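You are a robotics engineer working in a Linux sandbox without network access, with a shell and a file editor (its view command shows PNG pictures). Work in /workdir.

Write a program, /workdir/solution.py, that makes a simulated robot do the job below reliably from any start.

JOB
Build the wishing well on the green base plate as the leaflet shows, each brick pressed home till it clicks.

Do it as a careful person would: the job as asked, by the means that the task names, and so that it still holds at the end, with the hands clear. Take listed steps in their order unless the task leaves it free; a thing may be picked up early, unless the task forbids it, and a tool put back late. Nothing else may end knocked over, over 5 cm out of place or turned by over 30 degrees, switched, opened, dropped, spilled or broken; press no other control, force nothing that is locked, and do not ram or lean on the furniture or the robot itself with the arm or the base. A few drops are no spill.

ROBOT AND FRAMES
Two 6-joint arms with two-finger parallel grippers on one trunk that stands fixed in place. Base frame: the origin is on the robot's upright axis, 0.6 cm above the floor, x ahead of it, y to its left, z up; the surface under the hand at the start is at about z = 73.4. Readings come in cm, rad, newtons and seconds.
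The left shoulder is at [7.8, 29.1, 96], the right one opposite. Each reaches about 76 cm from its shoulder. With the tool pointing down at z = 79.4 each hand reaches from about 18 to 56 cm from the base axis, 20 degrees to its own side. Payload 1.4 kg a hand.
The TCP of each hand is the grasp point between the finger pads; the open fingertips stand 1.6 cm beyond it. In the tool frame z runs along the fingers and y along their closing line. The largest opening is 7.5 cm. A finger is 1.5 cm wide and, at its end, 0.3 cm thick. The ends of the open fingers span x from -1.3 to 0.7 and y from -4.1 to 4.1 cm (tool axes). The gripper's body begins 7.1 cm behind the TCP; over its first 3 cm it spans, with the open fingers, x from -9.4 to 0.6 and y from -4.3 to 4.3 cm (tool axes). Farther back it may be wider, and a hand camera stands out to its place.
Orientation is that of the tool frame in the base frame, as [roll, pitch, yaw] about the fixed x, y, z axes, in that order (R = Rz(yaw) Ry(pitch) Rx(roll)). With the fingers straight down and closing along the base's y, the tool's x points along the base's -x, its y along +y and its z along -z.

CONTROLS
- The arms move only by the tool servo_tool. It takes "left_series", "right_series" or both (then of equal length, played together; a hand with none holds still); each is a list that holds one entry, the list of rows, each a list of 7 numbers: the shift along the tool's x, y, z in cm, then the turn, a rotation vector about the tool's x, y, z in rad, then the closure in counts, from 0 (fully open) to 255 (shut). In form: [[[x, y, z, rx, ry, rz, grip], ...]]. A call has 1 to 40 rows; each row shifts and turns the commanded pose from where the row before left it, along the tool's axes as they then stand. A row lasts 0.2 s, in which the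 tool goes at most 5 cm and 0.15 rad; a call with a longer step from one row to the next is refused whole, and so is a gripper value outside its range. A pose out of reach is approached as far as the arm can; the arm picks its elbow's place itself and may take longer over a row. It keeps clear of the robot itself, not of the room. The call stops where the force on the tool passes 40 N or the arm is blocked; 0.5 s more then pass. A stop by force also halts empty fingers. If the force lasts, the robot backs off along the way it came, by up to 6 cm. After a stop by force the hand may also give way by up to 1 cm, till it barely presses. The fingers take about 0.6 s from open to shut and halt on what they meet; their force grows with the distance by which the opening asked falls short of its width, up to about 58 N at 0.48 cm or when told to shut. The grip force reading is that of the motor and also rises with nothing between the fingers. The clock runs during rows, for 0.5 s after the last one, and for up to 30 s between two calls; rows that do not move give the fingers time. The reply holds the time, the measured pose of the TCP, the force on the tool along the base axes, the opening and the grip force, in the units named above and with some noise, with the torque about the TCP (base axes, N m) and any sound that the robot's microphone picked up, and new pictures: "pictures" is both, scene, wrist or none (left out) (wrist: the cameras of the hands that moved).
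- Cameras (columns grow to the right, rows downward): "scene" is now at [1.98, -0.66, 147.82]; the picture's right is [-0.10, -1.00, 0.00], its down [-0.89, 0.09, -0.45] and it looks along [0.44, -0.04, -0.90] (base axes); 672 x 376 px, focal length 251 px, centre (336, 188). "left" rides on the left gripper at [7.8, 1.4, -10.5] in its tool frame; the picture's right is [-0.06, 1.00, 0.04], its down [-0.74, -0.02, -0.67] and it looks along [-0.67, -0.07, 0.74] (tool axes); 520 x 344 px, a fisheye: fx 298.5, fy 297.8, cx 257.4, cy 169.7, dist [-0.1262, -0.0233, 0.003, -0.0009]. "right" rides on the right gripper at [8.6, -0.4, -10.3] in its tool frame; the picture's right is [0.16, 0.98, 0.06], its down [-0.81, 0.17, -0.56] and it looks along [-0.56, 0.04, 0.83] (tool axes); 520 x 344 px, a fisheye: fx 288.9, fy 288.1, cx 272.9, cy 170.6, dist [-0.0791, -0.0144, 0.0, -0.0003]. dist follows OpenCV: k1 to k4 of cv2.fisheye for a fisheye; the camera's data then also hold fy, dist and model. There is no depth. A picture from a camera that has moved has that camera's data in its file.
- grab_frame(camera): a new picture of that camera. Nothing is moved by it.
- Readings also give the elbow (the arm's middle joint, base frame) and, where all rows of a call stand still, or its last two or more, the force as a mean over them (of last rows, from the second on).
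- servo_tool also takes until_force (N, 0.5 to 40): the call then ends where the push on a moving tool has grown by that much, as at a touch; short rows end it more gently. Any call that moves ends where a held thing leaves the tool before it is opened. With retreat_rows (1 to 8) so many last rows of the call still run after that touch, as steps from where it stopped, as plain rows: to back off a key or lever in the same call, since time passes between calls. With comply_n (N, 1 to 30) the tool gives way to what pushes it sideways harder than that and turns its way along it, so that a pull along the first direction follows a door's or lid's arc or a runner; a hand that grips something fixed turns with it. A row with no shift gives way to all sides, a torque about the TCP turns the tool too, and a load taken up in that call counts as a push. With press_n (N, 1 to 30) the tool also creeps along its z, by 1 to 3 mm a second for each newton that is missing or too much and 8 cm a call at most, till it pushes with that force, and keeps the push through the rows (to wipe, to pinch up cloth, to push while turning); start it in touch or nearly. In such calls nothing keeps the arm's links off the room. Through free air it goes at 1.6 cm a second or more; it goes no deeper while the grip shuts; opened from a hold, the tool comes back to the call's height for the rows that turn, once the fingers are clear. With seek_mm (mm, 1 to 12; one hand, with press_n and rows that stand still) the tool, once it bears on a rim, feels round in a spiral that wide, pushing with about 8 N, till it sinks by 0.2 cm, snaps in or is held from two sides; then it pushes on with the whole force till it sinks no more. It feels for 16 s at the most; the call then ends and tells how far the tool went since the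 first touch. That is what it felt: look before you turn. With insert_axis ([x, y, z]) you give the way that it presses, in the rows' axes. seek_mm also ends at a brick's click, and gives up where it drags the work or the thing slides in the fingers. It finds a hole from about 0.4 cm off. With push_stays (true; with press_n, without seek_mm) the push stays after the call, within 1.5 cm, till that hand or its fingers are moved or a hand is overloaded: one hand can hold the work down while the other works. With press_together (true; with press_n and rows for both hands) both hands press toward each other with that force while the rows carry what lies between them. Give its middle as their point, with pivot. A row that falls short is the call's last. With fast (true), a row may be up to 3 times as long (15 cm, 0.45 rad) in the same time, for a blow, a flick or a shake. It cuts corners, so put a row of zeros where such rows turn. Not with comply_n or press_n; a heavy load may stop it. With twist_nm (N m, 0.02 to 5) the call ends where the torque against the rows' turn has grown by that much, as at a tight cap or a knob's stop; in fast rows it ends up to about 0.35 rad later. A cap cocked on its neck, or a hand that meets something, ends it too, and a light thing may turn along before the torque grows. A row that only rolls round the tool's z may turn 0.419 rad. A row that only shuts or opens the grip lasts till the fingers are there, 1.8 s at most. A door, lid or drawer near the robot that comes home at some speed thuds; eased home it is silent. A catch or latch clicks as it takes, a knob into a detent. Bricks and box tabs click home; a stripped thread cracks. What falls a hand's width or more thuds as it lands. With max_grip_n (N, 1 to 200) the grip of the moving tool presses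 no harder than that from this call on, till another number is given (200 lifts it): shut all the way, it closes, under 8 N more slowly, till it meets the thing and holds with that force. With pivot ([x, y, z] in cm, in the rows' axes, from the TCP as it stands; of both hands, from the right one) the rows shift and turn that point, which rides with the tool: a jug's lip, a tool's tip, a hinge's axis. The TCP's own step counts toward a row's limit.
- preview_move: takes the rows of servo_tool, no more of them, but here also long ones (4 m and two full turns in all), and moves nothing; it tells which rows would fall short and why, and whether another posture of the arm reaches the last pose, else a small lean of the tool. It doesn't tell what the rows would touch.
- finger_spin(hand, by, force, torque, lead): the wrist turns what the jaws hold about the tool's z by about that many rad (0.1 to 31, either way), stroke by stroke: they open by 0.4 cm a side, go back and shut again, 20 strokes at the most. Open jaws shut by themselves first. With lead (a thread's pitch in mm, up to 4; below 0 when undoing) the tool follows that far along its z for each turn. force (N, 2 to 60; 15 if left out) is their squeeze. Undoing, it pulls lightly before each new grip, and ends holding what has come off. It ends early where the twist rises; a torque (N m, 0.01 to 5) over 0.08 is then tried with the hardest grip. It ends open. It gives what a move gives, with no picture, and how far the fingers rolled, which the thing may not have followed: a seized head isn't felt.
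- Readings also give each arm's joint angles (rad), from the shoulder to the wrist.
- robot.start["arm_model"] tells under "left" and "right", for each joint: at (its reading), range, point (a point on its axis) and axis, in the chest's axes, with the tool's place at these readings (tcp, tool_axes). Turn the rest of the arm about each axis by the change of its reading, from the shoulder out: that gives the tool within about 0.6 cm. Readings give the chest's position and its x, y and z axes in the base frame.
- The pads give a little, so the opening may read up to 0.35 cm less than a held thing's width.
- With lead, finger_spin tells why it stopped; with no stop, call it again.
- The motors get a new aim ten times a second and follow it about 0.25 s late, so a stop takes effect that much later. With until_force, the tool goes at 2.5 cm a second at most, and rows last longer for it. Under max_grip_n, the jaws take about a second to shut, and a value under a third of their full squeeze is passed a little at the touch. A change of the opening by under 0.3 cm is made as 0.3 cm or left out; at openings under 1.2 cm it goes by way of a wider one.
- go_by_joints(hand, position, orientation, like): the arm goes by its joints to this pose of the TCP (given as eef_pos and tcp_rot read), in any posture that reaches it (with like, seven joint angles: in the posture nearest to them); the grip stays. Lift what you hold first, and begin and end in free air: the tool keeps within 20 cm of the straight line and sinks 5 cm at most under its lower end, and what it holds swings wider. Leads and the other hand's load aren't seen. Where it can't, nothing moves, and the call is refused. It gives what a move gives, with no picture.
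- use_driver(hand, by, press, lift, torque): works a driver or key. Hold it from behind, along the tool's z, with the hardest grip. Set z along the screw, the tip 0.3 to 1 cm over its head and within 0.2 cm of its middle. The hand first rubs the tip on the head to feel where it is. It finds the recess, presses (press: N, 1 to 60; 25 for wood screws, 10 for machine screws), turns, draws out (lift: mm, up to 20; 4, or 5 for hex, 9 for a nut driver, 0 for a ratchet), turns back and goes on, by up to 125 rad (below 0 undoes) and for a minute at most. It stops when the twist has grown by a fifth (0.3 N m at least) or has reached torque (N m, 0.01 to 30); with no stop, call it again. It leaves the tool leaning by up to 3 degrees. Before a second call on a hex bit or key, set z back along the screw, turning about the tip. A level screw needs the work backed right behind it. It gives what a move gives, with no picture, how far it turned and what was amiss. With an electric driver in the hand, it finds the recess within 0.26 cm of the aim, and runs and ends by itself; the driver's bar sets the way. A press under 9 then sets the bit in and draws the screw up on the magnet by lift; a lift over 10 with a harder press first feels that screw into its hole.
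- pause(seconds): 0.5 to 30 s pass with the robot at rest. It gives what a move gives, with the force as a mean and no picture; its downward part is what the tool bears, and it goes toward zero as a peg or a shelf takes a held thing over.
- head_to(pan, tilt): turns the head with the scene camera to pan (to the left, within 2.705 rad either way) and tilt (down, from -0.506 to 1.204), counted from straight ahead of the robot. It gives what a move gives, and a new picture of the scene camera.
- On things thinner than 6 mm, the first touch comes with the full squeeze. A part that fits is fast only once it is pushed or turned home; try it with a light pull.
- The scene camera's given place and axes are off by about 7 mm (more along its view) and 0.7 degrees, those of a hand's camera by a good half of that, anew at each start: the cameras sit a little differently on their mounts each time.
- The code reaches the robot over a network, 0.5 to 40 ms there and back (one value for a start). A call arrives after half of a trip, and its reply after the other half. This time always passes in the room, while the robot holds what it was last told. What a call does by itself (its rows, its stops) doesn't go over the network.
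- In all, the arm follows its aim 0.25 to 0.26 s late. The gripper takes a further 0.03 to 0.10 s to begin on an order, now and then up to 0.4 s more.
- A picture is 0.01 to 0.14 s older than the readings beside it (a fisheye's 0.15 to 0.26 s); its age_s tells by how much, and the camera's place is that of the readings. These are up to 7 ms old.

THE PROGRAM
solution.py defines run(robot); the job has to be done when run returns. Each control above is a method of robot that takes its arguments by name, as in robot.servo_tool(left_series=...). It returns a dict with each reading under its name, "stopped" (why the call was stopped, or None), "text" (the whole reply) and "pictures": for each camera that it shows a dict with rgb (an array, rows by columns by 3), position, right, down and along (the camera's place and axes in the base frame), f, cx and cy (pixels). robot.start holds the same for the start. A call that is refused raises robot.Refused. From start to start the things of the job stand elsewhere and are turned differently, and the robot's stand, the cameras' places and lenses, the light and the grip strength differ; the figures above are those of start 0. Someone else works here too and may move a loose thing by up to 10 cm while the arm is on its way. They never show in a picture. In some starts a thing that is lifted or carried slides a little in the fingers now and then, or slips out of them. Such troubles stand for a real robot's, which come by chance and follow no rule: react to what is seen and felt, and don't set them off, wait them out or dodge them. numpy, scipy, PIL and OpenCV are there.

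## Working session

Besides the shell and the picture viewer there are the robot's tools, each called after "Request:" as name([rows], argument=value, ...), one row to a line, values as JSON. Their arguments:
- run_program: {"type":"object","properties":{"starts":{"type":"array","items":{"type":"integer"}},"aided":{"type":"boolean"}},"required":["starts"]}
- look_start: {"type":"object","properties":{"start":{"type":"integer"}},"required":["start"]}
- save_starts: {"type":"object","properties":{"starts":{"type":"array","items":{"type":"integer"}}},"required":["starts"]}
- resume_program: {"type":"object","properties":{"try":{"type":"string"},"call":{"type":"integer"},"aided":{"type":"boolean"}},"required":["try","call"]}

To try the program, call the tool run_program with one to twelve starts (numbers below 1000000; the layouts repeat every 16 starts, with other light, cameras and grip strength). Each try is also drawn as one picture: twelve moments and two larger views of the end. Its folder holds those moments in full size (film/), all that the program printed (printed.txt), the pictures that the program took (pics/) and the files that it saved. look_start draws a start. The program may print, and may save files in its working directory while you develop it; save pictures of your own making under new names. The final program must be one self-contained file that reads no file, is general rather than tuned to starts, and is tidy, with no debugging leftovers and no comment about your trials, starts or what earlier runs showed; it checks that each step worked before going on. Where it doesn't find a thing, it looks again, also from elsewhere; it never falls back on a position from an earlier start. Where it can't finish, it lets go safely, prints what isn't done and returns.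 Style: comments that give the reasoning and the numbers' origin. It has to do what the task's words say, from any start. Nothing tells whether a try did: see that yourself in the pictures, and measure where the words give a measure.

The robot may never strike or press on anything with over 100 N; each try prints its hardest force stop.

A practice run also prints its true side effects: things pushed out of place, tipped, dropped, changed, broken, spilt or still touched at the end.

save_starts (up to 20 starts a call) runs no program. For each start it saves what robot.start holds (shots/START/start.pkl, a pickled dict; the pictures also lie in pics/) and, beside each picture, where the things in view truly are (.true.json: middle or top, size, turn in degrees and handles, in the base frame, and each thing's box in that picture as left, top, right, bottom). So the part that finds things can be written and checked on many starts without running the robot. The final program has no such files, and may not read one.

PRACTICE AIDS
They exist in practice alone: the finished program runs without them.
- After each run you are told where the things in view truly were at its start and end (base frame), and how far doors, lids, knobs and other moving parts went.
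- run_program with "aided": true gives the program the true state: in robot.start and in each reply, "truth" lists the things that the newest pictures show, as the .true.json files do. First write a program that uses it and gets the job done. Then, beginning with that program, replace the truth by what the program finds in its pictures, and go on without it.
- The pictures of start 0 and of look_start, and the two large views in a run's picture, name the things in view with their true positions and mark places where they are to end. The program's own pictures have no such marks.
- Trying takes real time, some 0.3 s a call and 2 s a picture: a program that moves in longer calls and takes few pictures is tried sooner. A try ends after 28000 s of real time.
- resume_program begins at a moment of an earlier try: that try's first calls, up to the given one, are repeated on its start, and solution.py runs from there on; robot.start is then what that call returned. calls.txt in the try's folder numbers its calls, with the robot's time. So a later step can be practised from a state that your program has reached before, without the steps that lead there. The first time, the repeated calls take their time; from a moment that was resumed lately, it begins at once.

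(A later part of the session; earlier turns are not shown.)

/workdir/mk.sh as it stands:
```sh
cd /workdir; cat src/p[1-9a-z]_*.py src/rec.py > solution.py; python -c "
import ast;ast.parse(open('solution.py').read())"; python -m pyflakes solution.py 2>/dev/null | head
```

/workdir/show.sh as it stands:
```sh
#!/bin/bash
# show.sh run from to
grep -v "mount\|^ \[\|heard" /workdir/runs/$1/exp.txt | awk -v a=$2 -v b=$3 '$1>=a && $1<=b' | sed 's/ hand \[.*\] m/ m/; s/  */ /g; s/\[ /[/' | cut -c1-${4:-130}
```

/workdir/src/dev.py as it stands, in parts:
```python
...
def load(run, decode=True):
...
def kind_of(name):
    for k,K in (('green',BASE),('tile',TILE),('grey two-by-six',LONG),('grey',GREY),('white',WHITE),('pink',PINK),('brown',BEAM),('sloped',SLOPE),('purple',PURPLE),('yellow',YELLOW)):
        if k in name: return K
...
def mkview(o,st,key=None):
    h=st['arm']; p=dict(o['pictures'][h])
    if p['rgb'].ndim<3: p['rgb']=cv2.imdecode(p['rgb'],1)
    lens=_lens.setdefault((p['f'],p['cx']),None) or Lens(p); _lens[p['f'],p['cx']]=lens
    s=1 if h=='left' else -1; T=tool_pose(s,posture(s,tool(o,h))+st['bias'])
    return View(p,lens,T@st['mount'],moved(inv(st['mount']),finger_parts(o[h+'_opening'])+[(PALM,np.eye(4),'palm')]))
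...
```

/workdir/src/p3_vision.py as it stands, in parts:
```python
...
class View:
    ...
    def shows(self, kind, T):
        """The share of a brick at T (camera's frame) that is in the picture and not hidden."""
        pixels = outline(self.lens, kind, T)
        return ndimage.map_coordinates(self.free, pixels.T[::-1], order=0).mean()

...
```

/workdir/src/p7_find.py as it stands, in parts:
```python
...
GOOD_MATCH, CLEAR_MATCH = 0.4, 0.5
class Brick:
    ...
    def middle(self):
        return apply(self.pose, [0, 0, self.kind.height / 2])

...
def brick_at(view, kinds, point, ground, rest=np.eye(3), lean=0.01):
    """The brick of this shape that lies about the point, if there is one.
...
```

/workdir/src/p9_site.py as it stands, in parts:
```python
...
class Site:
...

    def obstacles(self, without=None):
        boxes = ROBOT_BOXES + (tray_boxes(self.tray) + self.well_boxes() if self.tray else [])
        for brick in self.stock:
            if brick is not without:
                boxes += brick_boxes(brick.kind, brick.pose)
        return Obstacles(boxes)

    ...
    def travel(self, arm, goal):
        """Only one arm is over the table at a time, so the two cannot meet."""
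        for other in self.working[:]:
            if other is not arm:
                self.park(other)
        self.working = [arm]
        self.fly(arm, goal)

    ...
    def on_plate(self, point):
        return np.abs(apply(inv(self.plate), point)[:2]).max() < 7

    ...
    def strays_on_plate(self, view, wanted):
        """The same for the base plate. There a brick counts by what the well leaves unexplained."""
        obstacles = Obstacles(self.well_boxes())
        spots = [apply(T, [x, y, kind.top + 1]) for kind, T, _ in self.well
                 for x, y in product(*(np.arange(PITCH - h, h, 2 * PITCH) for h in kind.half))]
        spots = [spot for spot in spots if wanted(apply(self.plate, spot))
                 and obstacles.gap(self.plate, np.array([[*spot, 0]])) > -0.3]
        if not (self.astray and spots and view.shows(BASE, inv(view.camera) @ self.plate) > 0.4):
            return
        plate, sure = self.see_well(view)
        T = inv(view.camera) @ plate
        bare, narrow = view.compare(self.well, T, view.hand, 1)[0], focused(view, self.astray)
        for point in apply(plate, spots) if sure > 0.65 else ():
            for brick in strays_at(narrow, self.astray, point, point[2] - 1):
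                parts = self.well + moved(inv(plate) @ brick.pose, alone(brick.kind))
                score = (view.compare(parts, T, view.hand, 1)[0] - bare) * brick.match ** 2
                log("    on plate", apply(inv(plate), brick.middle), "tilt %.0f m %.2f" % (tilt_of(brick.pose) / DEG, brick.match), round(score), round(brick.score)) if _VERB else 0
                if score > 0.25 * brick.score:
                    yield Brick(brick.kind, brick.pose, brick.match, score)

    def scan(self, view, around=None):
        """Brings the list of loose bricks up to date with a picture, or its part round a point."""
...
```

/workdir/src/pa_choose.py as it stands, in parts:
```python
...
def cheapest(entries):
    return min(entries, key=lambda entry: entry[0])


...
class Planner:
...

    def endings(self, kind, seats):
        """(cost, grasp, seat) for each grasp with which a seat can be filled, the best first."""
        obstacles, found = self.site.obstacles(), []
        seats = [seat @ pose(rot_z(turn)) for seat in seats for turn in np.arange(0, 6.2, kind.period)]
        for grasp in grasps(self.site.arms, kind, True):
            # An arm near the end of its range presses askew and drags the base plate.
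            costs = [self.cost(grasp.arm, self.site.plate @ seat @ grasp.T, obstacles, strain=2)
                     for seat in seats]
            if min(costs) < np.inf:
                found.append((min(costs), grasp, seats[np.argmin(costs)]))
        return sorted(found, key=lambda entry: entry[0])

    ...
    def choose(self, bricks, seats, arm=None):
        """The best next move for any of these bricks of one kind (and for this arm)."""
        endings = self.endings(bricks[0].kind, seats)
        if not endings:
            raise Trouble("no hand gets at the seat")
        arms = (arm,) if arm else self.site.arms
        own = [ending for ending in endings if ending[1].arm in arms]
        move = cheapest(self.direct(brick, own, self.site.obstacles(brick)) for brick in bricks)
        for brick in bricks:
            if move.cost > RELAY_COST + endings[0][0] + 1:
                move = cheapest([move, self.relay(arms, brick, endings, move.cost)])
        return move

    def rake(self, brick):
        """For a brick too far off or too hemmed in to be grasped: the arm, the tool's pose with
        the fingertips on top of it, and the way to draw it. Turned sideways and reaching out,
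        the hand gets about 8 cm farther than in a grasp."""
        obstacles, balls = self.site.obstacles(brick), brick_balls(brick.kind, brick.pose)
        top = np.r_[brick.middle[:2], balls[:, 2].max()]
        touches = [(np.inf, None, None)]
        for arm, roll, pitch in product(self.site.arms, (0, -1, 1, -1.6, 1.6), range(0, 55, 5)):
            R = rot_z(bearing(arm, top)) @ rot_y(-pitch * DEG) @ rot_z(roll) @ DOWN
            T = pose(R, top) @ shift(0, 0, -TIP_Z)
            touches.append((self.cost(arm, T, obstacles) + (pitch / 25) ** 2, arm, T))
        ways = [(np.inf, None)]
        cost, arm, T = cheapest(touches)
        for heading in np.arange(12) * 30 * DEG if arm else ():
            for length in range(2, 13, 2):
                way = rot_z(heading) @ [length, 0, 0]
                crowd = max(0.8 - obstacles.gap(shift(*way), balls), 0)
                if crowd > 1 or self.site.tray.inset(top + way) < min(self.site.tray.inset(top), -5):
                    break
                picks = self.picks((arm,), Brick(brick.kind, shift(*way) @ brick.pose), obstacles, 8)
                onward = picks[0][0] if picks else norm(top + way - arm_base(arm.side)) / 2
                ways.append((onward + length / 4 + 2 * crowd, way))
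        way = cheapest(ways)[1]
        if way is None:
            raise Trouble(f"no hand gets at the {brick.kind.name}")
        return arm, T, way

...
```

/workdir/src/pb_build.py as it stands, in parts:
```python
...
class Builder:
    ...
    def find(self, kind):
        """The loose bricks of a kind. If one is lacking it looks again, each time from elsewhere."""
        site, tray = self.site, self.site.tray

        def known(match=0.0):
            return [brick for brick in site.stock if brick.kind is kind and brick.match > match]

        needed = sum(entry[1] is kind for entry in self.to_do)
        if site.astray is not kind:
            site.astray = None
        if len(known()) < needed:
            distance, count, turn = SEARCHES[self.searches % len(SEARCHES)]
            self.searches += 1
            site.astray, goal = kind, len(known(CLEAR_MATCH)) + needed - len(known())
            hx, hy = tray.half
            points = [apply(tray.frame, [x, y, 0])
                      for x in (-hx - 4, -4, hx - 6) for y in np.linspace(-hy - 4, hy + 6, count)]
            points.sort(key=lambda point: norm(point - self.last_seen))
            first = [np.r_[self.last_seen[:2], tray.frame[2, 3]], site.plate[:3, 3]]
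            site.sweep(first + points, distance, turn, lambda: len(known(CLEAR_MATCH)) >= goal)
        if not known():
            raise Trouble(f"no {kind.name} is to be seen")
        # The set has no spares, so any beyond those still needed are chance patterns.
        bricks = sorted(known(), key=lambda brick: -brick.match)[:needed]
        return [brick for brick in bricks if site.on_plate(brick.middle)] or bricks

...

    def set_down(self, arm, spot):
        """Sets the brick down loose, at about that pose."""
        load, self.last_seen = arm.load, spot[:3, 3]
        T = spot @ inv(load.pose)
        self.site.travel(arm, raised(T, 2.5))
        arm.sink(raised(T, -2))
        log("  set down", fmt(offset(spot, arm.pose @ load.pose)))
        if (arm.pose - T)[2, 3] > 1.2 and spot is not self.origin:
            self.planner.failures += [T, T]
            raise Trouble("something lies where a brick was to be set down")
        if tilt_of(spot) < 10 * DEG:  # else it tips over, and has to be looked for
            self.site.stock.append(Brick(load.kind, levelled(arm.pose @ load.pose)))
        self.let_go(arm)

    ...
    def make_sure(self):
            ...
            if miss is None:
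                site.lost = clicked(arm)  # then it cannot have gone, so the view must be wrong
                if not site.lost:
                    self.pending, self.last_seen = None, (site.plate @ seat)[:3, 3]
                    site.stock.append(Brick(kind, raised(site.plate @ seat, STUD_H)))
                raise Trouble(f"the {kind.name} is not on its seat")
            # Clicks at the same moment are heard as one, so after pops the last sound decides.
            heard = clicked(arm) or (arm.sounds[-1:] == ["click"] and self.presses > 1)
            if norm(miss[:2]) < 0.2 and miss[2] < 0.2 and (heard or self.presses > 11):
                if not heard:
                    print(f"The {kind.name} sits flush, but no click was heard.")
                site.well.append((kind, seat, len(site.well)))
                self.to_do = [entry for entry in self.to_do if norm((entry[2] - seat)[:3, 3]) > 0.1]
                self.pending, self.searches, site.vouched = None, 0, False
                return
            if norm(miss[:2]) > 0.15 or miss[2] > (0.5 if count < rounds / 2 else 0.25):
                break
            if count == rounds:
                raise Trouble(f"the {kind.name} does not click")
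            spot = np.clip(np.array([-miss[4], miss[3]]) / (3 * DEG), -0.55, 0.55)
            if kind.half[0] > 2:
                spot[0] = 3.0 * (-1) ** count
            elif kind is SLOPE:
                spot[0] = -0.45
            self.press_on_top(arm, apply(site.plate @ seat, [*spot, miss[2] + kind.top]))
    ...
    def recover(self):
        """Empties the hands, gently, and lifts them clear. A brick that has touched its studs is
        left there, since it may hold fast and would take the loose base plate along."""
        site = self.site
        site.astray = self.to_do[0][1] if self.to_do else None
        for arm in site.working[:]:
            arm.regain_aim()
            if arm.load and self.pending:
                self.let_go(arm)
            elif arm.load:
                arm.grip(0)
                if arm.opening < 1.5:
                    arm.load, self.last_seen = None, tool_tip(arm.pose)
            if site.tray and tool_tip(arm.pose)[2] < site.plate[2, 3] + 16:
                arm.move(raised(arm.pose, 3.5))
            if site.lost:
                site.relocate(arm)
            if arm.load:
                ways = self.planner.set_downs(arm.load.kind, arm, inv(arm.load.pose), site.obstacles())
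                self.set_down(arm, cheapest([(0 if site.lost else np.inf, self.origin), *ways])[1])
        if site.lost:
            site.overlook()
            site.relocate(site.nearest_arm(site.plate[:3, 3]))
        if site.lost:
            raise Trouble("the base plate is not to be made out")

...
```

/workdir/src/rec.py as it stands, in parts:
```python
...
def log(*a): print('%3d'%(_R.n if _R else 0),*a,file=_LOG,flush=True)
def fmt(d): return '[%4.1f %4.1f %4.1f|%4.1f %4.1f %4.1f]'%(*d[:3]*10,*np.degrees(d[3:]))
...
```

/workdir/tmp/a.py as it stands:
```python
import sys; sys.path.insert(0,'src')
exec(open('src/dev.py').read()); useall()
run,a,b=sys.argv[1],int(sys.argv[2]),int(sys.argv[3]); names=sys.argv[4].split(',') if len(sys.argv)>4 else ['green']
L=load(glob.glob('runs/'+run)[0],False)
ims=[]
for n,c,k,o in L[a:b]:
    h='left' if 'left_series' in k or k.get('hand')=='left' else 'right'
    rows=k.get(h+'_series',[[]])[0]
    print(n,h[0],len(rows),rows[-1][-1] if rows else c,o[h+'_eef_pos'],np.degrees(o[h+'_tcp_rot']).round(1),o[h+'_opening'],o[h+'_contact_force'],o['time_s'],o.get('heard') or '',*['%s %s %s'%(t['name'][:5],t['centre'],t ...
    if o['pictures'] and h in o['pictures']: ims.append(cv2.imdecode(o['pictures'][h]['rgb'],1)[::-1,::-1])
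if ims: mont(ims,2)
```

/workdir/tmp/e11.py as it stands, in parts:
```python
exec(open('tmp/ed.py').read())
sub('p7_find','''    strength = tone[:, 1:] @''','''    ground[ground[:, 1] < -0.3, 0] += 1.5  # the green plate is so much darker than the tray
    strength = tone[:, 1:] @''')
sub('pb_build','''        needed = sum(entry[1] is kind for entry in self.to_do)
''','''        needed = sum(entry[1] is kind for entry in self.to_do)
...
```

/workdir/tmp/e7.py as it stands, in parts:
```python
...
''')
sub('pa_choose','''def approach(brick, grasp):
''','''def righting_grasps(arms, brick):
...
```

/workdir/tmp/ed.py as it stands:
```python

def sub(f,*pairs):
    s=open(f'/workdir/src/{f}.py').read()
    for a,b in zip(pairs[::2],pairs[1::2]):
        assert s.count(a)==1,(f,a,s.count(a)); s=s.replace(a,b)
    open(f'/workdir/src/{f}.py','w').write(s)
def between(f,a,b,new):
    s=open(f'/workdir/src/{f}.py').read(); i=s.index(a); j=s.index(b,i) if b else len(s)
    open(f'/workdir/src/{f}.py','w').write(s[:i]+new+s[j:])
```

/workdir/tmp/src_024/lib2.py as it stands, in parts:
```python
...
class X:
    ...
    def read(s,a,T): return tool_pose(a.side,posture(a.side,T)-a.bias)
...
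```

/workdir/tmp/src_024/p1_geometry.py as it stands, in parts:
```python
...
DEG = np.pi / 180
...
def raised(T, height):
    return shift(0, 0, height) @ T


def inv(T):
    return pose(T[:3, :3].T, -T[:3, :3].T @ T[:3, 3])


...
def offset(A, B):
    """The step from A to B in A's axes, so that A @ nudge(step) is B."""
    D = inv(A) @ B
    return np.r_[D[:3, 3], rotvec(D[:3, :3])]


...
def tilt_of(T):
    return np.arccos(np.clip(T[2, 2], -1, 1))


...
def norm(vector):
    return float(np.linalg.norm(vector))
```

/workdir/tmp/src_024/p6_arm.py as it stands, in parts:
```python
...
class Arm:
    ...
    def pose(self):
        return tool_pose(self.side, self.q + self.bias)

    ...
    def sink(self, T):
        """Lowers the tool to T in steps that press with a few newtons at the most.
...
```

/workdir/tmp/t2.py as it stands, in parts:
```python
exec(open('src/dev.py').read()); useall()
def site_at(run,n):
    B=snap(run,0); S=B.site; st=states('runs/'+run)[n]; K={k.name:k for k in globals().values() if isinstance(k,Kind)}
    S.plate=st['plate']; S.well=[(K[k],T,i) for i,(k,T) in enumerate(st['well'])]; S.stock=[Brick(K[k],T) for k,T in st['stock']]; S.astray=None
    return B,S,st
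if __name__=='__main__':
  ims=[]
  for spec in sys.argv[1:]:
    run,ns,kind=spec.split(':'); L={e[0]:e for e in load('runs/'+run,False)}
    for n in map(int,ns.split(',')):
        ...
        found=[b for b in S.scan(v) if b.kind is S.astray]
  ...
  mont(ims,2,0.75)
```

```bash
cd /workdir && cat src/p7_find.py; grep -E "sweep|stock" runs/026_start36/exp.txt | cut -c1-260; python tmp/a.py 026_start31 762 770 pink,green | cut -c1-250
```

```text
# --------------------------------------------------------------------------------------
# Finding loose bricks in a hand's picture
# --------------------------------------------------------------------------------------

SHAPES = [[TILE], [LONG], [BEAM], [SLOPE], [PURPLE, GREY], [YELLOW, PINK, WHITE]]
# The range of each colour in the terms of colour_of, wide enough for glare and shadows.
COLOURS = {
    "blue": ((-9, 0.5), (-140, -90), (0.25, 9)),
    "purple": ((-9, 0.2), (-90, -38), (0.22, 9)),
    "pink": ((-1.9, 9), (-38, 35), (0.17, 9)),
    "yellow": ((-9, 9), (55, 105), (0.45, 9)),
    "brown": ((-9, 0.1), (-140, 110), (0, 0.9)),
    "grey": ((-2.2, 0.2), (-180, 180), (0, 0.26)),
    "white": ((-1.4, 9), (-180, 180), (0, 0.26)),
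}
# True bricks give 0.55 to 0.9, white ones less; chance patterns about 0.3 and seldom over 0.45.
GOOD_MATCH, CLEAR_MATCH = 0.4, 0.5


class Brick:
    """A loose brick, with how well its edges matched and how much of a picture it explained."""

    def __init__(self, kind, T, match=1.0, score=0.0):
        self.kind, self.pose, self.match, self.score = kind, T, match, score

    @property
    def middle(self):
        return apply(self.pose, [0, 0, self.kind.height / 2])

    @property
    def bottom(self):
        return apply(self.pose, self.kind.hull)[:, 2].min()

    @property
    def top(self):
        return apply(self.pose, self.kind.hull)[:, 2].max()

    def overlaps(self, other):
        """Whether the two would have to take up the same room."""
        first, second = (apply(b.pose, np.outer(np.linspace(-1, 1, 5), [np.ptp(b.kind.half), 0, 0])
                               + [0, 0, b.kind.height / 2]) for b in (self, other))
        return np.linalg.norm((first[:, None] - second)[..., :2], axis=-1).min() < 2.5


def busy_spots(view, tray):
    """Places with edges of all directions close together, as studs and corners have them.

    The rim and the wood's grain run one way only, and so drop out."""
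    field, frame = view.edges(1), raised(tray.frame, 1.0)
    flat = table_map(view, frame, np.dstack([field, np.linalg.norm(field, axis=-1)]))
    flat = cv2.GaussianBlur(flat, (0, 0), 1.3 / CELL)
    busy = flat[..., 2] - np.hypot(flat[..., 0], flat[..., 1])
    busy[busy < 0.85 * cv2.dilate(busy, np.ones((11, 11)))] = 0  # a peak's flanks
    while busy.max() > 0.13:
        peak = np.unravel_index(busy.argmax(), busy.shape)
        yield apply(frame, [AHEAD[peak], ACROSS[peak], 0.5])
        busy[np.hypot(AHEAD - AHEAD[peak], ACROSS - ACROSS[peak]) < 3] = 0


def resting(kind, R, point, ground):
    """The pose of a brick, turned by R, that rests on the ground with its middle over a point."""
    T = pose(R, point - R @ [0, 0, kind.height / 2])
    return raised(T, ground - Brick(kind, T).bottom)


def match_near(view, kind, T, reach):
    """Searches round T (base frame). Returns the match, and the pose shifted along the ground."""
    match, seen = view.search(alone(kind), inv(view.camera) @ T, reach)
    eye, before = view.camera[:3, 3], Brick(kind, T).middle
    ray = Brick(kind, view.camera @ seen).middle - eye
    return match, shift(*eye + ray * (before - eye)[2] / min(ray[2], -1) - before) @ T


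def colour_of(view, shape, T):
    """Brightness against the surroundings, hue (degrees) and chroma of a shape at T.

    Glare only ever whitens, so the darker and the more colourful pixels are the ones to go by."""
    parts = moved(T, alone(shape))
    low, high = view.window(parts, 1, 12)
    region = np.s_[low[1]:high[1], low[0]:high[0]]
    body = np.uint8(Drawing(view.lens, 1, (*low, *high), parts).label > 0)
    inside = cv2.erode(body, np.ones((3, 3))) * view.free[region] > 0
    around = (1 - cv2.dilate(body, np.ones((7, 7)))) * view.free[region] > 0
    if min(inside.sum(), around.sum()) < 50:
        return np.full(3, np.nan)
    tone, ground = (np.log(view.balanced[region][zone] + 12) @ OPPONENT.T
                    for zone in (inside, around))
    ground[ground[:, 1] < -0.3, 0] += 1.5  # the green plate is so much darker than the tray
    strength = tone[:, 1:] @ np.median(tone[:, 1:], axis=0)
    red, yellow = tone[strength >= np.percentile(strength, 60), 1:].mean(0)
    return (np.percentile(tone[:, 0], 35) - np.percentile(ground[:, 0], 70),
            np.arctan2(yellow, red) / DEG, np.hypot(red, yellow))


def kind_by_colour(view, kinds, T):
    """Which of these kinds of one shape has the colour that is seen at T (camera's frame)."""
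    if view.shows(kinds[0], T) > 0.75:
        colour = colour_of(view, kinds[0], T)
        for kind in kinds:
            low, high = np.transpose(COLOURS[kind.colour])
            if (low <= colour).all() and (colour <= high).all():
                return kind
    return None


def focused(view, kind):
    """The view, narrowed to the pixels that have about the colour of this kind."""
    _, red, yellow = cv2.split(np.log(cv2.GaussianBlur(view.balanced, (0, 0), 1) + 12) @ OPPONENT.T)
    _, hue, chroma = COLOURS[kind.colour]
    mask = cv2.inRange(np.dstack([np.arctan2(yellow, red) / DEG, np.hypot(red, yellow)]),
                       (hue[0], chroma[0] / 2), (hue[1], chroma[1]))
    return view.narrowed(focus=np.float32(cv2.dilate(cv2.erode(mask, None), np.ones((9, 9))) > 0))


def lacks_studs(view, T):
    """Whether two studs of a 2x2 brick at T fail to show their bores, as on a slope from above."""
    ring, shown = np.array([BORE_R * rot_z(turn * np.pi / 6)[0] for turn in range(13)]), []
    for x, y in product((-PITCH / 2, PITCH / 2), repeat=2):
        points = apply(T, ring + (x, y, PURPLE.top))
        along = np.diff(view.lens.project(points) @ [1, 1j])
        edges = view.sample(view.edges(1) @ [1, 1j], (points[1:] + points[:-1]) / 2)
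        shown.append(-np.mean(edges * along.conj() / along).real)
    return norm(T[:3, 3]) < 24 and sorted(shown)[1] < 0.35 * max(shown)  # too fine from afar


def best(entries):
    return max(entries, key=lambda entry: entry[0])


def brick_at(view, kinds, point, ground, rest=np.eye(3), lean=0.01):
    """The brick of this shape that lies about the point, if there is one.

    rest is the turn that lays it on the face to be tried, and lean how far it may be off that."""
    shape = kinds[0]
    reach, step = (4.5, 9 * DEG) if shape.half[0] > 2 else (2.2, 22.5 * DEG)
    period = shape.period if abs(rest[2, 2]) > 0.9 else 2 * np.pi
    turns = [rot_z(yaw) @ rest for yaw in np.arange(step / 2, period, step)]
    for reach, needed in ((reach, 0.2), (1.7, 0.27)):  # the second time, in the right perspective
        match, placed = best(match_near(view, shape, resting(shape, R, point, ground), reach)
                             for R in turns)
        point, T = Brick(shape, placed).middle, inv(view.camera) @ placed
        if match < needed or not kind_by_colour(view, kinds, T):
            return None
    prior = near_to(T, [1, 1, 0.5, lean, lean, 0.2], placed[:3, :3])
    T, gain = view.fit(alone(shape), T, prior, view.hand)
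    match, kind = view.search(alone(shape), T, 0)[0], kind_by_colour(view, kinds, T)
    height = Brick(shape, view.camera @ T).bottom - ground  # its size tells this to about 0.5 cm
    if match < GOOD_MATCH or not kind or abs(height) > 1.4:
        return None
    if kind is PURPLE and rest[2, 2] > 0.9 and lacks_studs(view, T):
        return None
    return Brick(kind, view.camera @ T, match, (1 - lean) * gain * match ** 2 / (1 + height ** 2 / 4))


def strays_at(view, kind, point, ground):
    """The ways in which a brick that has fallen or been knocked may be lying about the point.

    The view has to be focused on its colour."""
    about = point + np.array(list(product((-2, 0, 2), (-2, 0, 2), [0])))
    if not view.sample(view.focus, apply(inv(view.camera), about)).any():
        return []
    rests = [np.eye(3), rot_x(90 * DEG)]
    if kind is SLOPE:  # its other side, its back and its slanting face
        rests += [rot_x(-90 * DEG), rot_y(-90 * DEG), rot_y(138 * DEG)]
    else:
        rests += [rot_x(np.pi)] + [rests[1] @ rot_z(45 * DEG)] * (kind.form == "round")
    found = [brick_at(view, [kind], point, ground, rest, 0.15) for rest in rests]
    return [brick for brick in found + [brick_at(view, [kind], point, ground)] if brick]


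def winners(rivals):
    """Of the bricks that are seen in one place, the one that explains most stays."""
    found = []
    for brick in sorted(rivals, key=lambda brick: -brick.score):
        if not any(brick.overlaps(other) for other in found):
            found.append(brick)
    return found


 24  sweep [ 47. -43.  74.] 4 []
 26  sweep [ 64. -42.  74.] 7 []
 28  sweep [ 61. -14.  74.] 11 []
 30  sweep [ 45. -16.  74.] 13 []
 33  sweep [42. 12. 74.] 15 []
 35  sweep [59. 14. 74.] 15 []
 35 stock ['blue tile', 'brown 2x6 plate', 'grey 2x2 brick', 'grey 2x2 brick', 'grey 2x6 brick', 'grey 2x6 brick', 'pink round brick', 'pink round brick', 'purple 2x2 brick', 'purple slope', 'purple slope', 'purple slope', 'white round brick', 'white round bri
1021  sweep [ 53. -25.  74.] 4 [(array([ 57., -30.,  75.]), 0.72, 0), (array([60.,  0., 75.]), 0.81, 0), (array([46.,  7., 75.]), 0.8, 0)]
1023  sweep [ 51. -14.  74.] 4 [(array([ 57., -30.,  75.]), 0.84, 0), (array([46.,  7., 75.]), 0.78, 0)]
1025  sweep [ 55. -35.  74.] 4 [(array([ 57., -30.,  75.]), 0.76, 0)]
1027  sweep [ 53. -14.  74.] 4 [(array([46.,  7., 75.]), 0.81, 0), (array([ 57., -30.,  75.]), 0.83, 0), (array([59., -0., 76.]), 0.49, 154)]
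1029  sweep [ 66. -34.  74.] 6 [(array([ 57., -30.,  75.]), 0.76, 0), (array([60.,  0., 75.]), 0.78, 0), (array([ 55., -11.,  82.]), 0.42, 137), (array([ 54., -14.,  84.]), 0.45, 129)]
1031  sweep [ 42. -36.  74.] 8 [(array([ 57., -30.,  75.]), 0.78, 0), (array([57., -4., 77.]), 0.52, 151), (array([ 54., -31.,  77.]), 0.44, 81)]
762 l 1 255 [42.77, 9.53, 81.16] [-179.8   13.6  151. ] 3.1 [0.4, -0.5, 2.5] 1194.7  green [40.1, 9.3, 74.3] 107.0 pink  [33.4, 18.8, 75.0] 52.0 pink  [43.0, 10.2, 79.9] -163.0
763 l 1 255 [42.77, 9.52, 81.16] [-179.7   13.6  151. ] 3.1 [0.5, -0.7, 2.3] 1195.4  green [40.1, 9.3, 74.3] 107.0 pink  [33.4, 18.8, 75.0] 52.0 pink  [43.0, 10.2, 79.9] -163.0
764 l 2 255 [42.83, 9.69, 81.13] [-179.8   13.5  151.4] 3.1 [-4.1, 1.5, 2.5] 1196.9  green [40.1, 9.3, 74.3] 107.0 pink  [33.4, 18.8, 75.0] 52.0 pink  [43.0, 10.2, 79.9] -163.0
765 l 1 255 [42.86, 9.71, 81.16] [-179.9   13.6  151.3] 3.1 [-0.2, -1.4, 1.6] 1197.6  green [40.1, 9.3, 74.3] 107.0 pink  [33.4, 18.8, 75.0] 52.0 pink  [43.0, 10.2, 79.9] -163.0
766 l 1 255 [42.82, 9.64, 81.17] [-179.8   13.7  151.3] 3.1 [1.6, -1.2, 5.0] 1198.4  green [40.1, 9.3, 74.3] 107.0 pink  [33.4, 18.8, 75.0] 52.0 pink  [43.0, 10.2, 79.9] -163.0
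767 l 1 255 [42.83, 9.65, 81.16] [-179.8   13.7  151.3] 3.1 [0.5, -1.6, 4.2] 1199.1  green [40.1, 9.3, 74.3] 107.0 pink  [33.4, 18.8, 75.0] 52.0 pink  [43.0, 10.2, 79.9] -163.0
768 l 4 255 [42.75, 9.64, 81.06] [-179.8   13.6  151.2] 3.1 [-1.5, -0.3, 6.8] 1200.9  green [40.1, 9.3, 74.3] 107.0 pink  [33.4, 18.8, 75.0] 52.0 pink  [43.0, 10.2, 79.9] -163.0
769 l 4 255 [42.74, 9.63, 80.92] [-179.8   13.6  151.1] 3.1 [0.2, -1.0, 15.4] 1202.2  green [40.1, 9.3, 74.3] 107.0 pink  [33.4, 18.8, 75.0] 52.0 pink  [43.0, 10.2, 79.9] -163.0
```

```bash
cd /workdir && cat > tmp/e1.py <<'E'
import glob,re,numpy as np
np.set_printoptions(precision=1,suppress=True,linewidth=200)
num=lambda s:[float(x) for x in re.findall(r'-?\d+\.\d*',s)]
H=[]
for r in sorted(glob.glob('runs/02[2346]_*')):
    seq=[];name=None
    for l in list(open(r+'/exp.txt'))+['0 STEP']:
        if 'STEP' in l or 'REGRASP' in l:
            if seq:
                if seq[-1][2]: H.append(seq[-1][1][:6])
                if any(np.linalg.norm(s[1][3:6])>4.5 for s in seq): print(r[5:],name,seq[0][0],'REGRASP' in l,*[(str(np.array(s[1][:6]))+'c'*s[2]) for s in seq[:5]])
            seq=[]
            if 'STEP' in l: name=' '.join(l.split()[3:5])
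        if ' check ' in l: seq.append((l.split()[0],num(l.split('check')[1]),'click' in l))
H=np.abs(np.array(H)); print(len(H),np.percentile(H,[50,90,99,100],axis=0))
E
python tmp/e1.py | cut -c1-260
```

```text
024_start15 pink round 444 False [ -1.2  -0.8 -10.8  -4.8  -3.5  -0.1] [ 1.1 -0.3 -3.4 -1.6  0.1 -0.1]
024_start3 yellow round 910 False [ 0.2  0.3  3.3 -0.6 -3.8  0.8] [ 0.1  0.1  1.2  5.1  5.5 -0.4] [ 0.1  0.1  0.  -1.8 -0.7 -0.1] [-0.1  0.1  0.  -0.2  0.8 -0.9]c
024_start4 blue tile 129 False [ -0.   -0.2   3.6   0.2 -10.9  -0.4] [-0.1 -0.2  0.3 -0.4 -0.1 -0.3]c
024_start7 purple slope 831 False [ 0.1  0.   3.9 -0.3 -2.2  1.2] [ 0.3  0.1  3.  -0.1 -9.1  0.2] [ 0.4  0.2  0.6 -0.1 -1.6  0.2]c
026_start31 pink round 776 False [ -0.3  -0.2   1.5  -3.  -10.3   8.1] [-0.4 -0.1  1.2 -3.8 -9.3  8.4] [-0.3  0.1  1.2 -3.3 -9.6  8.4] [-0.3 -0.2  0.9 -3.2 -9.   8.1] [-0.4 -0.2  0.9 -3.3 -8.7  7.2]
026_start32 blue tile 321 False [ -0.1 -12.    4.2 -10.7   0.2  -5.5]
026_start41 blue tile 457 False [-0.2 -0.1  3.9  8.4  2.7  0.4] [-0.2  0.1  0.3 -0.7  0.9 -0.1]c
126 [[0.1 0.2 0.  0.4 0.4 0.1]
 [0.3 0.4 0.6 0.9 1.4 0.5]
 [0.6 0.5 0.9 1.8 2.5 1. ]
 [0.8 0.7 1.2 1.9 2.7 1.6]]
```

```bash
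cd /workdir && export OMP_NUM_THREADS=1 OPENBLAS_NUM_THREADS=1 && python tmp/t2.py 026_start36:1027,1029,1031,35:SLOPE | cut -c1-420
```

```text
    on plate [-0.04 -0.03  8.08] tilt 2 m 0.55 -1 10
    on plate [ 0.5  -0.05  7.95] tilt 150 m 0.54 -2 6
    on plate [-0.04 -0.02  8.07] tilt 0 m 0.55 -1 12
    on plate [-0.01  0.04  8.05] tilt 2 m 0.54 -1 9
    on plate [-0.03  0.03  8.06] tilt 1 m 0.55 -1 11
    on plate [-0.02 -0.    8.08] tilt 1 m 0.56 -1 8
    on plate [-0.28  0.01  8.37] tilt 79 m 0.40 -3 3
    on plate [ 0.03 -0.01  7.98] tilt 179 m 0.44 0 5
    on plate [-0.01 -0.    8.04] tilt 0 m 0.55 0 9
    on plate [-0.02 -0.    8.08] tilt 1 m 0.56 -1 8
    on plate [-0.35  0.02  8.48] tilt 81 m 0.42 -4 4
    on plate [-0.01 -0.    8.04] tilt 0 m 0.55 0 9
    on plate [-0.89  0.01  9.73] tilt 6 m 0.42 -6 4
1027 21.1s [(array([46.2,  7. , 74.9]), 'm0.81', 0, 24), (array([ 56.7, -29.6,  74.8]), 'm0.83', 0, 22), (array([59.4, -0. , 75.8]), 'm0.49', 154, 4)] [[57.3, -28.1, 75.1], [59.6, 1.7, 75.1], [45.9, 7.6, 75.1], [63.0, 20.9, 75.1]]
    on plate [1.21 5.88 4.74] tilt 2 m 0.43 0 1
    on plate [1.32 5.82 4.21] tilt 130 m 0.52 0 2
    on plate [1.21 5.86 4.72] tilt 0 m 0.43 0 1
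    on plate [1.21 6.03 4.62] tilt 3 m 0.42 0 1
    on plate [1.31 5.88 4.17] tilt 130 m 0.50 0 2
    on plate [1.2  5.99 4.62] tilt 0 m 0.42 0 1
    on plate [0.05 0.11 7.92] tilt 1 m 0.54 0 4
    on plate [4.24 2.13 8.71] tilt 86 m 0.42 2 2
    on plate [0.05 0.14 7.89] tilt 0 m 0.54 0 5
    on plate [-0.1  -0.77  8.85] tilt 83 m 0.48 -2 3
    on plate [4.08 3.3  8.34] tilt 137 m 0.42 2 2
    on plate [-0.06 -0.16  8.16] tilt 1 m 0.55 -1 4
    on plate [-0.21 -1.13  9.16] tilt 87 m 0.45 -1 3
    on plate [-0.05 -0.12  8.13] tilt 0 m 0.55 -1 5
    on plate [-0.38 -1.48  9.52] tilt 8 m 0.41 -1 2
    on plate [ 2.42 -0.4  10.43] tilt 129 m 0.45 2 3
1029 15.9s [(array([ 56.8, -29.6,  75. ]), 'm0.76', 0, 21), (array([59.9,  0.1, 75. ]), 'm0.78', 0, 16), (array([ 55. , -10.6,  82.3]), 'm0.42', 137, 2), (array([ 53.5, -14.4,  84.4]), 'm0.45', 129, 2)] [[57.3, -28.1, 75.1], [59.6, 1.7, 75.1], [45.9, 7.6, 75.1], [63.0, 20.9, 75.1]]
    on plate [3.32 5.63 2.97] tilt 83 m 0.43 0 1
    on plate [4.2  5.65 2.46] tilt 9 m 0.41 0 1
    on plate [3.45 5.81 2.88] tilt 84 m 0.42 0 1
    on plate [3.43 5.75 2.88] tilt 85 m 0.40 0 1
    on plate [2.55 3.55 4.51] tilt 8 m 0.51 0 1
    on plate [6.82 9.87 3.53] tilt 151 m 0.52 5 4
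    on plate [2.96 3.8  4.21] tilt 0 m 0.45 0 1
    on plate [2.64 3.66 4.45] tilt 7 m 0.50 0 1
    on plate [2.98 3.81 4.19] tilt 0 m 0.44 0 1
    on plate [0.18 0.06 8.01] tilt 4 m 0.51 0 3
    on plate [0.39 0.46 7.58] tilt 0 m 0.59 0 4
    on plate [0.35 0.39 7.64] tilt 0 m 0.58 0 4
1031 18.4s [(array([ 56.6, -29.9,  74.8]), 'm0.78', 0, 15), (array([57.2, -4.3, 77.3]), 'm0.52', 151, 5), (array([ 53.9, -30.8,  76.8]), 'm0.44', 81, 3)] [[57.3, -28.1, 75.1], [59.6, 1.7, 75.1], [45.9, 7.6, 75.1], [63.0, 20.9, 75.1]]
35 10.1s [(array([60.1,  0.4, 74.4]), 'm0.78', 0, 23)] [[57.4, -28.0, 75.1], [59.8, 1.8, 75.1], [46.3, 7.6, 75.1], [63.2, 21.0, 75.1]]
```

View /workdir/tmp/m.png

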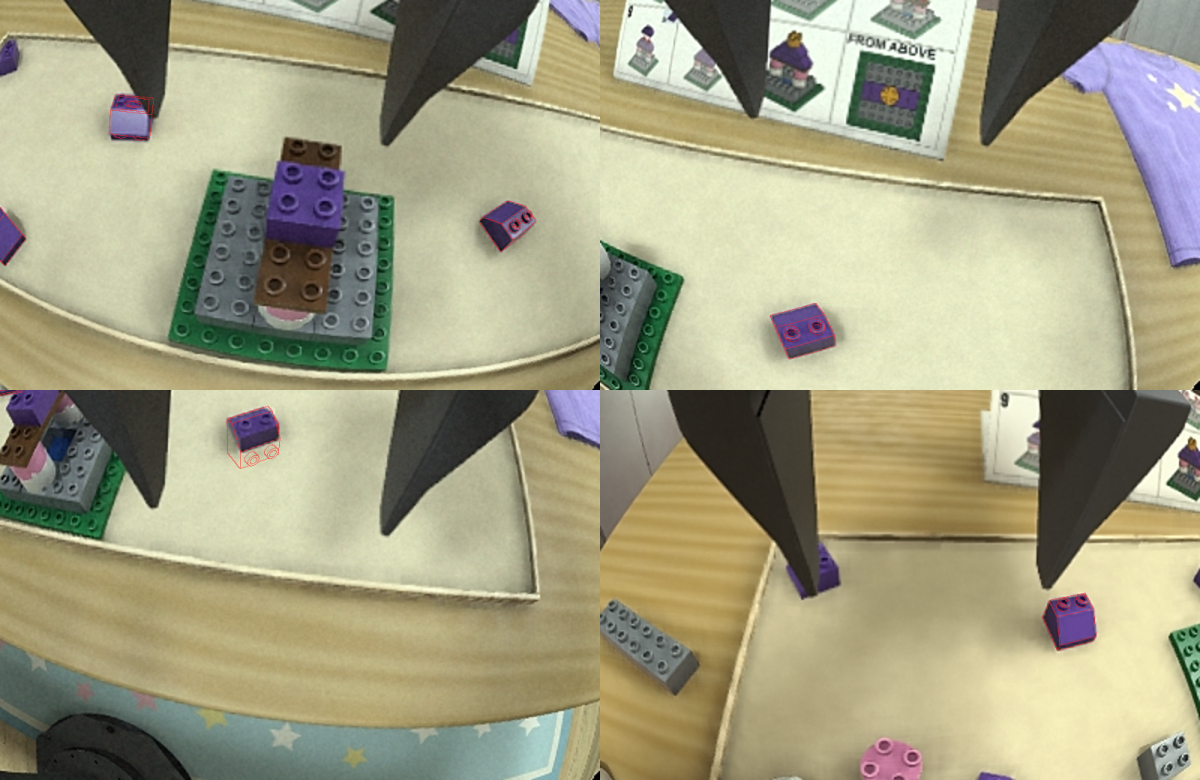

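```bash
cd /workdir && export OMP_NUM_THREADS=1 OPENBLAS_NUM_THREADS=1 && cat > tmp/e2.py <<'E'
exec(open('tmp/t2.py').read().split("if __name__")[0])
import re
_VERB=0
K={k.name:k for k in globals().values() if isinstance(k,Kind)}
for run in sys.argv[1:]:
    L={e[0]:e for e in load('runs/'+run,False)}
    lines=list(open(f'runs/{run}/exp.txt'))
    for i,l in enumerate(lines):
        if ' sweep ' in l and 'array' in l:
            n=int(l.split()[0]); nxt=[x for x in lines[i:] if 'STEP' in x]
            if not nxt: continue
            kind=[k for name,k in K.items() if name in nxt[0]][0]
            B,S,st=site_at(run,n); S.stock=[]; v=mkview(L[n][3],st); S.astray=kind
            tr=[np.array(t['centre']) for t in L[n][3].get('truth',[]) if kind_of(t['name']) is kind]
            for b in S.scan(v):
                if b.kind is kind and (tilt_of(b.pose)>20*DEG or S.on_plate(b.middle)):
                    T=inv(v.camera)@b.pose
                    print(run[4:],n,kind.name[:9],b.middle.round(1),'tilt',round(tilt_of(b.pose)/DEG),'m%.2f s%.1f'%(b.match,b.score),'shows %.2f d %.0f'%(v.shows(kind,T),norm(T[:3,3])),'plate'*int(S.on_plate(b.middle)),'err',min([(t-b.middle).round(1) for t in tr],key=norm,default=None),flush=True)
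E
(timeout 560 python tmp/e2.py 025_start16 025_start18 026_start36 > tmp/o1 2>&1 &  timeout 560 python tmp/e2.py 025_start22 025_start28 026_start62 > tmp/o2 2>&1; wait); cat tmp/o1 tmp/o2
```

```text
start16 102 yellow ro [ 39.4 -10.9  75.9] tilt 0 m0.83 s56.2 shows 1.00 d 21 plate err None
start16 145 blue tile [ 38.1 -10.9  75. ] tilt 0 m0.90 s40.3 shows 1.00 d 27 plate err [-0.3 -0.9  0.3]
start16 241 white rou [ 45.2 -36.3  74.8] tilt 179 m0.82 s18.0 shows 1.00 d 28  err [-1.1 -0.8  0.3]
start16 291 purple sl [42.9 -8.1 75.6] tilt 1 m0.75 s36.4 shows 1.00 d 27 plate err [-0.5 -1.1  0.5]
start16 293 purple sl [42.9 -8.3 75.6] tilt 1 m0.69 s21.5 shows 1.00 d 28 plate err [-0.5 -0.9  0.5]
start16 295 purple sl [42.8 -8.1 75.7] tilt 1 m0.69 s25.9 shows 1.00 d 29 plate err [-0.4 -1.1  0.4]
start16 297 purple sl [43.  -8.3 75.8] tilt 0 m0.70 s28.4 shows 1.00 d 25 plate err [-0.6 -0.9  0.3]
start16 358 purple 2x [45.3 20.2 74.7] tilt 179 m0.83 s33.6 shows 1.00 d 27  err [ 0.6 -1.3  0.4]
start16 382 purple 2x [45.3 20.9 74.7] tilt 91 m0.82 s34.3 shows 1.00 d 21  err [ 0.8 -1.3  0.8]
start18 57 purple 2x [ 47.2 -34.1  74.9] tilt 180 m0.79 s26.8 shows 1.00 d 27  err [0.7 1.1 0.1]
start18 175 yellow ro [ 47.5 -16.1  76. ] tilt 1 m0.80 s38.6 shows 1.00 d 27 plate err None
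start18 218 grey 2x2  [ 43.6 -17.3  76. ] tilt 4 m0.70 s14.1 shows 1.00 d 26 plate err [  9.6 -17.4  -1. ]
start18 218 grey 2x2  [ 49.6 -16.7  76.2] tilt 4 m0.48 s5.5 shows 1.00 d 28 plate err [  3.6 -18.   -1.2]
start18 218 grey 2x2  [ 46.6 -17.   76.2] tilt 0 m0.45 s4.7 shows 1.00 d 27 plate err [  6.6 -17.7  -1.2]
start18 218 grey 2x2  [ 37.7 -27.7  75.4] tilt 95 m0.46 s1.7 shows 0.81 d 27  err [ -7.  -13.1  -0.9]
start18 220 grey 2x2  [ 43.5 -17.3  76. ] tilt 2 m0.63 s12.1 shows 1.00 d 27 plate err [  9.7 -17.4  -1. ]
start18 220 grey 2x2  [ 48.  -16.8  76.4] tilt 0 m0.49 s4.4 shows 1.00 d 28 plate err [  5.2 -17.9  -1.4]
start18 224 grey 2x2  [ 43.4 -17.3  75.9] tilt 2 m0.56 s5.3 shows 1.00 d 33 plate err [  9.8 -17.4  -0.9]
start18 224 grey 2x2  [ 46.3 -17.   76.1] tilt 0 m0.44 s2.0 shows 0.94 d 34 plate err [  6.9 -17.7  -1.1]
start18 244 grey 2x2  [ 48.7 -45.7  74.9] tilt 177 m0.85 s21.1 shows 1.00 d 25  err [0.8 1.2 0.1]
start18 244 grey 2x2  [ 43.9 -17.7  75.7] tilt 3 m0.55 s2.5 shows 1.00 d 38 plate err [  9.3 -17.   -0.7]
start18 310 blue tile [ 48.5 -12.5  75.5] tilt 0 m0.90 s35.9 shows 1.00 d 27 plate err [ 0.2  1.  -0.3]
start18 384 white rou [36.   8.6 75.3] tilt 154 m0.86 s20.8 shows 1.00 d 24  err [-0.1  0.5  0.1]
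start18 384 white rou [ 44.8 -17.1  75.5] tilt 0 m0.41 s0.9 shows 1.00 d 37 plate err [-8.9 26.2 -0.1]
start36 1027 purple sl [59.4 -0.  75.8] tilt 154 m0.49 s4.3 shows 0.81 d 33  err [ 0.2  1.7 -0.7]
start36 1029 purple sl [ 55.  -10.6  82.3] tilt 137 m0.42 s2.4 shows 1.00 d 31 plate err [ 4.6 12.3 -7.2]
start36 1029 purple sl [ 53.5 -14.4  84.4] tilt 129 m0.45 s1.5 shows 1.00 d 26 plate err [  3.8 -13.7  -9.3]
start36 1031 purple sl [57.2 -4.3 77.3] tilt 151 m0.52 s5.0 shows 1.00 d 44  err [ 2.4  6.  -2.2]
start36 1031 purple sl [ 53.9 -30.8  76.8] tilt 81 m0.44 s2.7 shows 1.00 d 31  err [ 3.4  2.7 -1.7]
start22 53 yellow ro [49.1 12.2 75.4] tilt 179 m0.92 s39.9 shows 1.00 d 27  err None
start22 90 yellow ro [43.8  6.9 75.4] tilt 92 m0.87 s34.3 shows 1.00 d 21  err None
start22 166 grey 2x2  [ 44.  -41.   75.8] tilt 179 m0.84 s33.1 shows 1.00 d 25  err [-0.3  0.1 -0.1]
start22 217 purple 2x [51.1 15.6 75.5] tilt 179 m0.82 s36.9 shows 1.00 d 27  err [-0.3 -0.1  0.2]
start22 267 purple 2x [44.4  6.8 75.7] tilt 90 m0.64 s13.7 shows 0.98 d 36  err [ 0.1 -0.6  0.4]
start22 297 purple 2x [44.7  7.2 75.7] tilt 90 m0.76 s25.2 shows 1.00 d 23  err [-0.2  0.2  0.4]
start22 323 purple 2x [55.3  6.1 76.3] tilt 169 m0.40 s2.5 shows 1.00 d 34  err [-14.7  -3.   -0.6]
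start22 369 white rou [ 48.2 -19.1  75.7] tilt 179 m0.83 s26.2 shows 1.00 d 24  err [-0.3  0.1  0. ]
start22 416 purple sl [44.  -3.3 76.3] tilt 1 m0.75 s42.2 shows 1.00 d 27 plate err [-0.2 -0.2  0.4]
start22 418 purple sl [44.1 -3.5 76.4] tilt 0 m0.72 s40.4 shows 1.00 d 27 plate err [-0.3 -0.   0.3]
start22 420 purple sl [44.1 -3.5 76.4] tilt 2 m0.69 s34.4 shows 1.00 d 27 plate err [-0.3 -0.   0.3]
start22 427 purple sl [43.8 -3.5 76.1] tilt 2 m0.65 s21.7 shows 1.00 d 34 plate err [-0.   0.   0.6]
start22 427 purple sl [ 42.  -15.8  76.6] tilt 90 m0.53 s3.4 shows 1.00 d 42  err [ 1.8 12.3  0.1]
start22 427 purple sl [31.2 37.3 75.2] tilt 86 m0.50 s1.4 shows 0.92 d 34  err [-0.3 -0.1  0. ]
start28 55 yellow ro [37.3 26.6 75.3] tilt 179 m0.91 s35.6 shows 1.00 d 26  err None
start28 78 yellow ro [37.3 24.  75.6] tilt 91 m0.80 s31.7 shows 1.00 d 20  err None
start28 147 purple 2x [34.  26.3 75.6] tilt 180 m0.91 s48.7 shows 1.00 d 25  err [-0.5 -0.1 -0.2]
start28 172 purple 2x [37.9 24.5 75.6] tilt 90 m0.78 s40.3 shows 1.00 d 21  err [-0.4 -0.1  0.2]
start28 239 purple sl [40.6 25.5 74.7] tilt 140 m0.87 s36.2 shows 1.00 d 28  err [-0.5 -0.1  0.2]
start28 283 pink roun [36.9 -7.  76.4] tilt 0 m0.84 s35.1 shows 1.00 d 27 plate err [0.  0.2 0.1]
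start28 330 purple sl [40.6 25.8 74.7] tilt 140 m0.88 s25.5 shows 1.00 d 33  err [-0.5 -0.4  0.2]
start28 426 grey 2x6  [34.6  4.3 76.7] tilt 173 m0.46 s3.5 shows 1.00 d 41  err None
```

```bash
cd /workdir && export OMP_NUM_THREADS=1 OPENBLAS_NUM_THREADS=1 && python - <<'E'
exec(open('tmp/ed.py').read())
sub('p7_find','''GOOD_MATCH, CLEAR_MATCH = 0.4, 0.5
''','''GOOD_MATCH, CLEAR_MATCH = 0.4, 0.5
CLEAR_SCORE = 8  # a whole brick in plain view scores 12 to 50, a part of another one under 6
''','''    return [brick for brick in found + [brick_at(view, [kind], point, ground)] if brick]
''','''    return [brick for brick in found + [brick_at(view, [kind], point, ground)]
            if brick and brick.match > CLEAR_MATCH and brick.score > CLEAR_SCORE]
''')
sub('p9_site','if score > 0.25 * brick.score:','if score > max(0.25 * brick.score, CLEAR_SCORE):',
'def obstacles(self, without=None):','def obstacles(self, *without):','if brick is not without:','if brick not in without:')
sub('pa_choose','''    def endings(self, kind, seats):
        """(cost, grasp, seat) for each grasp with which a seat can be filled, the best first."""
        obstacles, found = self.site.obstacles(), []
''','''    def endings(self, kind, seats, bricks=()):
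        """(cost, grasp, seat) for each grasp with which a seat can be filled, the best first."""
        obstacles, found = self.site.obstacles(*bricks), []
''','self.endings(bricks[0].kind, seats)','self.endings(bricks[0].kind, seats, bricks)',
'''        if way is None:
''','''        if way is None:
            self.site.stock.remove(brick)  # a new look may show it better
''')
sub('pb_build','''            self.searches += 1
            site.astray, goal = kind, len(known(CLEAR_MATCH)) + needed - len(known())
''','''            site.astray = kind if self.searches else site.astray
            self.searches += 1
            goal = len(known(CLEAR_MATCH)) + needed - len(known())
''',
'''            if norm(miss[:2]) < 0.2 and miss[2] < 0.2 and (heard or self.presses > 11):
''','''            askew = norm(miss[3:5]) > 5 * DEG or abs(miss[5]) > 3 * DEG
            if norm(miss[:2]) < 0.2 and miss[2] < 0.2 and (heard or self.presses > 11 and not askew):
''',
'''            if norm(miss[:2]) > 0.15 or miss[2] > (0.5 if count < rounds / 2 else 0.25):
''','''            if norm(miss[:2]) > 0.15 or miss[2] > 0.5 or count >= rounds / 2 and (askew or miss[2] > 0.25):
''',
'''                self.set_down(arm, cheapest([(0 if site.lost else np.inf, self.origin), *ways])[1])
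''','''                self.set_down(arm, cheapest([(0 if site.lost else np.inf, self.origin), *ways])[1])
''')
between('pb_build','    def set_down(','        if tilt_of(spot) < 10','''    def set_down(self, arm, spot):
        """Sets the brick down loose, at about that pose. If the way down is blocked there, it
        goes back to where it was taken."""
        load = arm.load
        for spot in (spot, self.origin):
            T, self.last_seen = spot @ inv(load.pose), spot[:3, 3]
            self.site.travel(arm, raised(T, 2.5))
            arm.sink(raised(T, -2))
            log("  set down", fmt(offset(spot, arm.pose @ load.pose)))
            if (arm.pose - T)[2, 3] < 1.2:
                break
            self.planner.failures += [T, T]
''')
E
sh mk.sh; grep -h "set down" runs/02[346]_*/exp.txt | grep -v TROUBLE | awk -F'[][|]' '{print $2}' | awk '{print $3}' | sort -n | tr '\n' ' '; sh show.sh 026_start62 840 882 170
```

```text
-12.8 -12.3 -11.7 -9.7 -7.4 -7.2 -6.6 -5.1 -4.1 -4.0 -3.8 -3.8 -3.4 -3.3 -3.2 -3.0 -3.0 -2.9 -2.9 -2.9 -2.7 -2.6 -2.6 -2.6 -2.5 -2.5 -2.3 -2.3 -2.2 -2.2 -1.8 -1.7 -1.6 -1.6 -1.5 -1.4 -1.3 -1.3 -1.2 -1.1 -1.1 -1.0 -0.9 -0.9 -0.8 -0.7 -0.7 -0.6 -0.5 -0.3 -0.3 -0.2 -0.2 -0.2 -0.1 0.0 0.1 0.4 0.5 0.5 0.5 0.6 0.8 0.9 1.0 1.1 1.1 1.2 1.3 1.3 1.6 1.6 1.6 2.0 2.1 2.3 2.7 2.7 2.8 3.3 3.6 3.8 5.1 5.5 5.6 6.7 7.0 7.1 7.6 7.6 7.7 8.1 8.2 8.9 9.6 10.0 10.0 10.1 10.6 10.8 11.1 11.4 11.7 11.7 12.2 14.1 14.4 14.7 16.9 19.6 19.9 20.3 20.6 21.5 23.1 23.8 24.7 25.1 28.9 43.4 45.2 840 well sure 1.04 jump 2.2
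840 miss [-19.5 -0.1 1.0|-0.4 5.5 2.8] m0.34
843 miss [-17.0 -0.3 -1.2| 0.4 -2.3 2.8] m0.39 SLID
843 rests [-17. -0.3 -1.2]
845 well sure 1.04 jump 2.0
845 miss [-19.1 0.2 0.8| 0.9 6.3 2.4] m0.39 SLID
848 miss [-14.7 -0.3 -1.6|-0.8 -2.2 3.1] m0.36 SLID
848 rests [-14.7 -0.3 -1.6]
850 well sure 1.03 jump 1.9
850 miss [-18.2 0.1 0.3|-0.2 3.3 3.2] m0.31 SLID
853 miss [-16.7 -0.1 -1.3|-0.4 -3.2 3.9] m0.40 SLID
853 rests [-16.7 -0.1 -1.3]
855 well sure 0.56 jump 2.6
855 TROUBLE the base plate is not where it was
859 relocate 0.40 [-1.11 -6.25 0.74]
861 relocate 0.44 [-1.03 2.24 0.3 ]
863 relocate 0.42 [-3.24 -16.7 0.97]
866 set down [6.8 -2.9 43.4|-0.5 -1.6 -0.0]
873 relocate 0.92 [-0.8 -0.28 -0.15]
873 STEP 6 pink round brick t=1254 cost 3.1 [60.17 -11.6 79.11]
875 hover [('pink round brick', 0.5, 92, array([-0.6, -0.4, -2.2]))]
875 TROUBLE the pink round brick needs another plan
876 STEP 6 pink round brick t=1268 cost inf None
876 TROUBLE no hand gets at the pink round brick
877 STEP 6 pink round brick t=1270 cost inf None
877 TROUBLE no hand gets at the pink round brick
878 STEP 6 pink round brick t=1271 cost inf None
878 TROUBLE no hand gets at the pink round brick
879 STEP 6 pink round brick t=1272 cost inf None
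879 TROUBLE no hand gets at the pink round brick
880 STEP 6 pink round brick t=1274 cost inf None
880 TROUBLE no hand gets at the pink round brick
882 END sim 1282 s cpu 226 s real 2600 s
```

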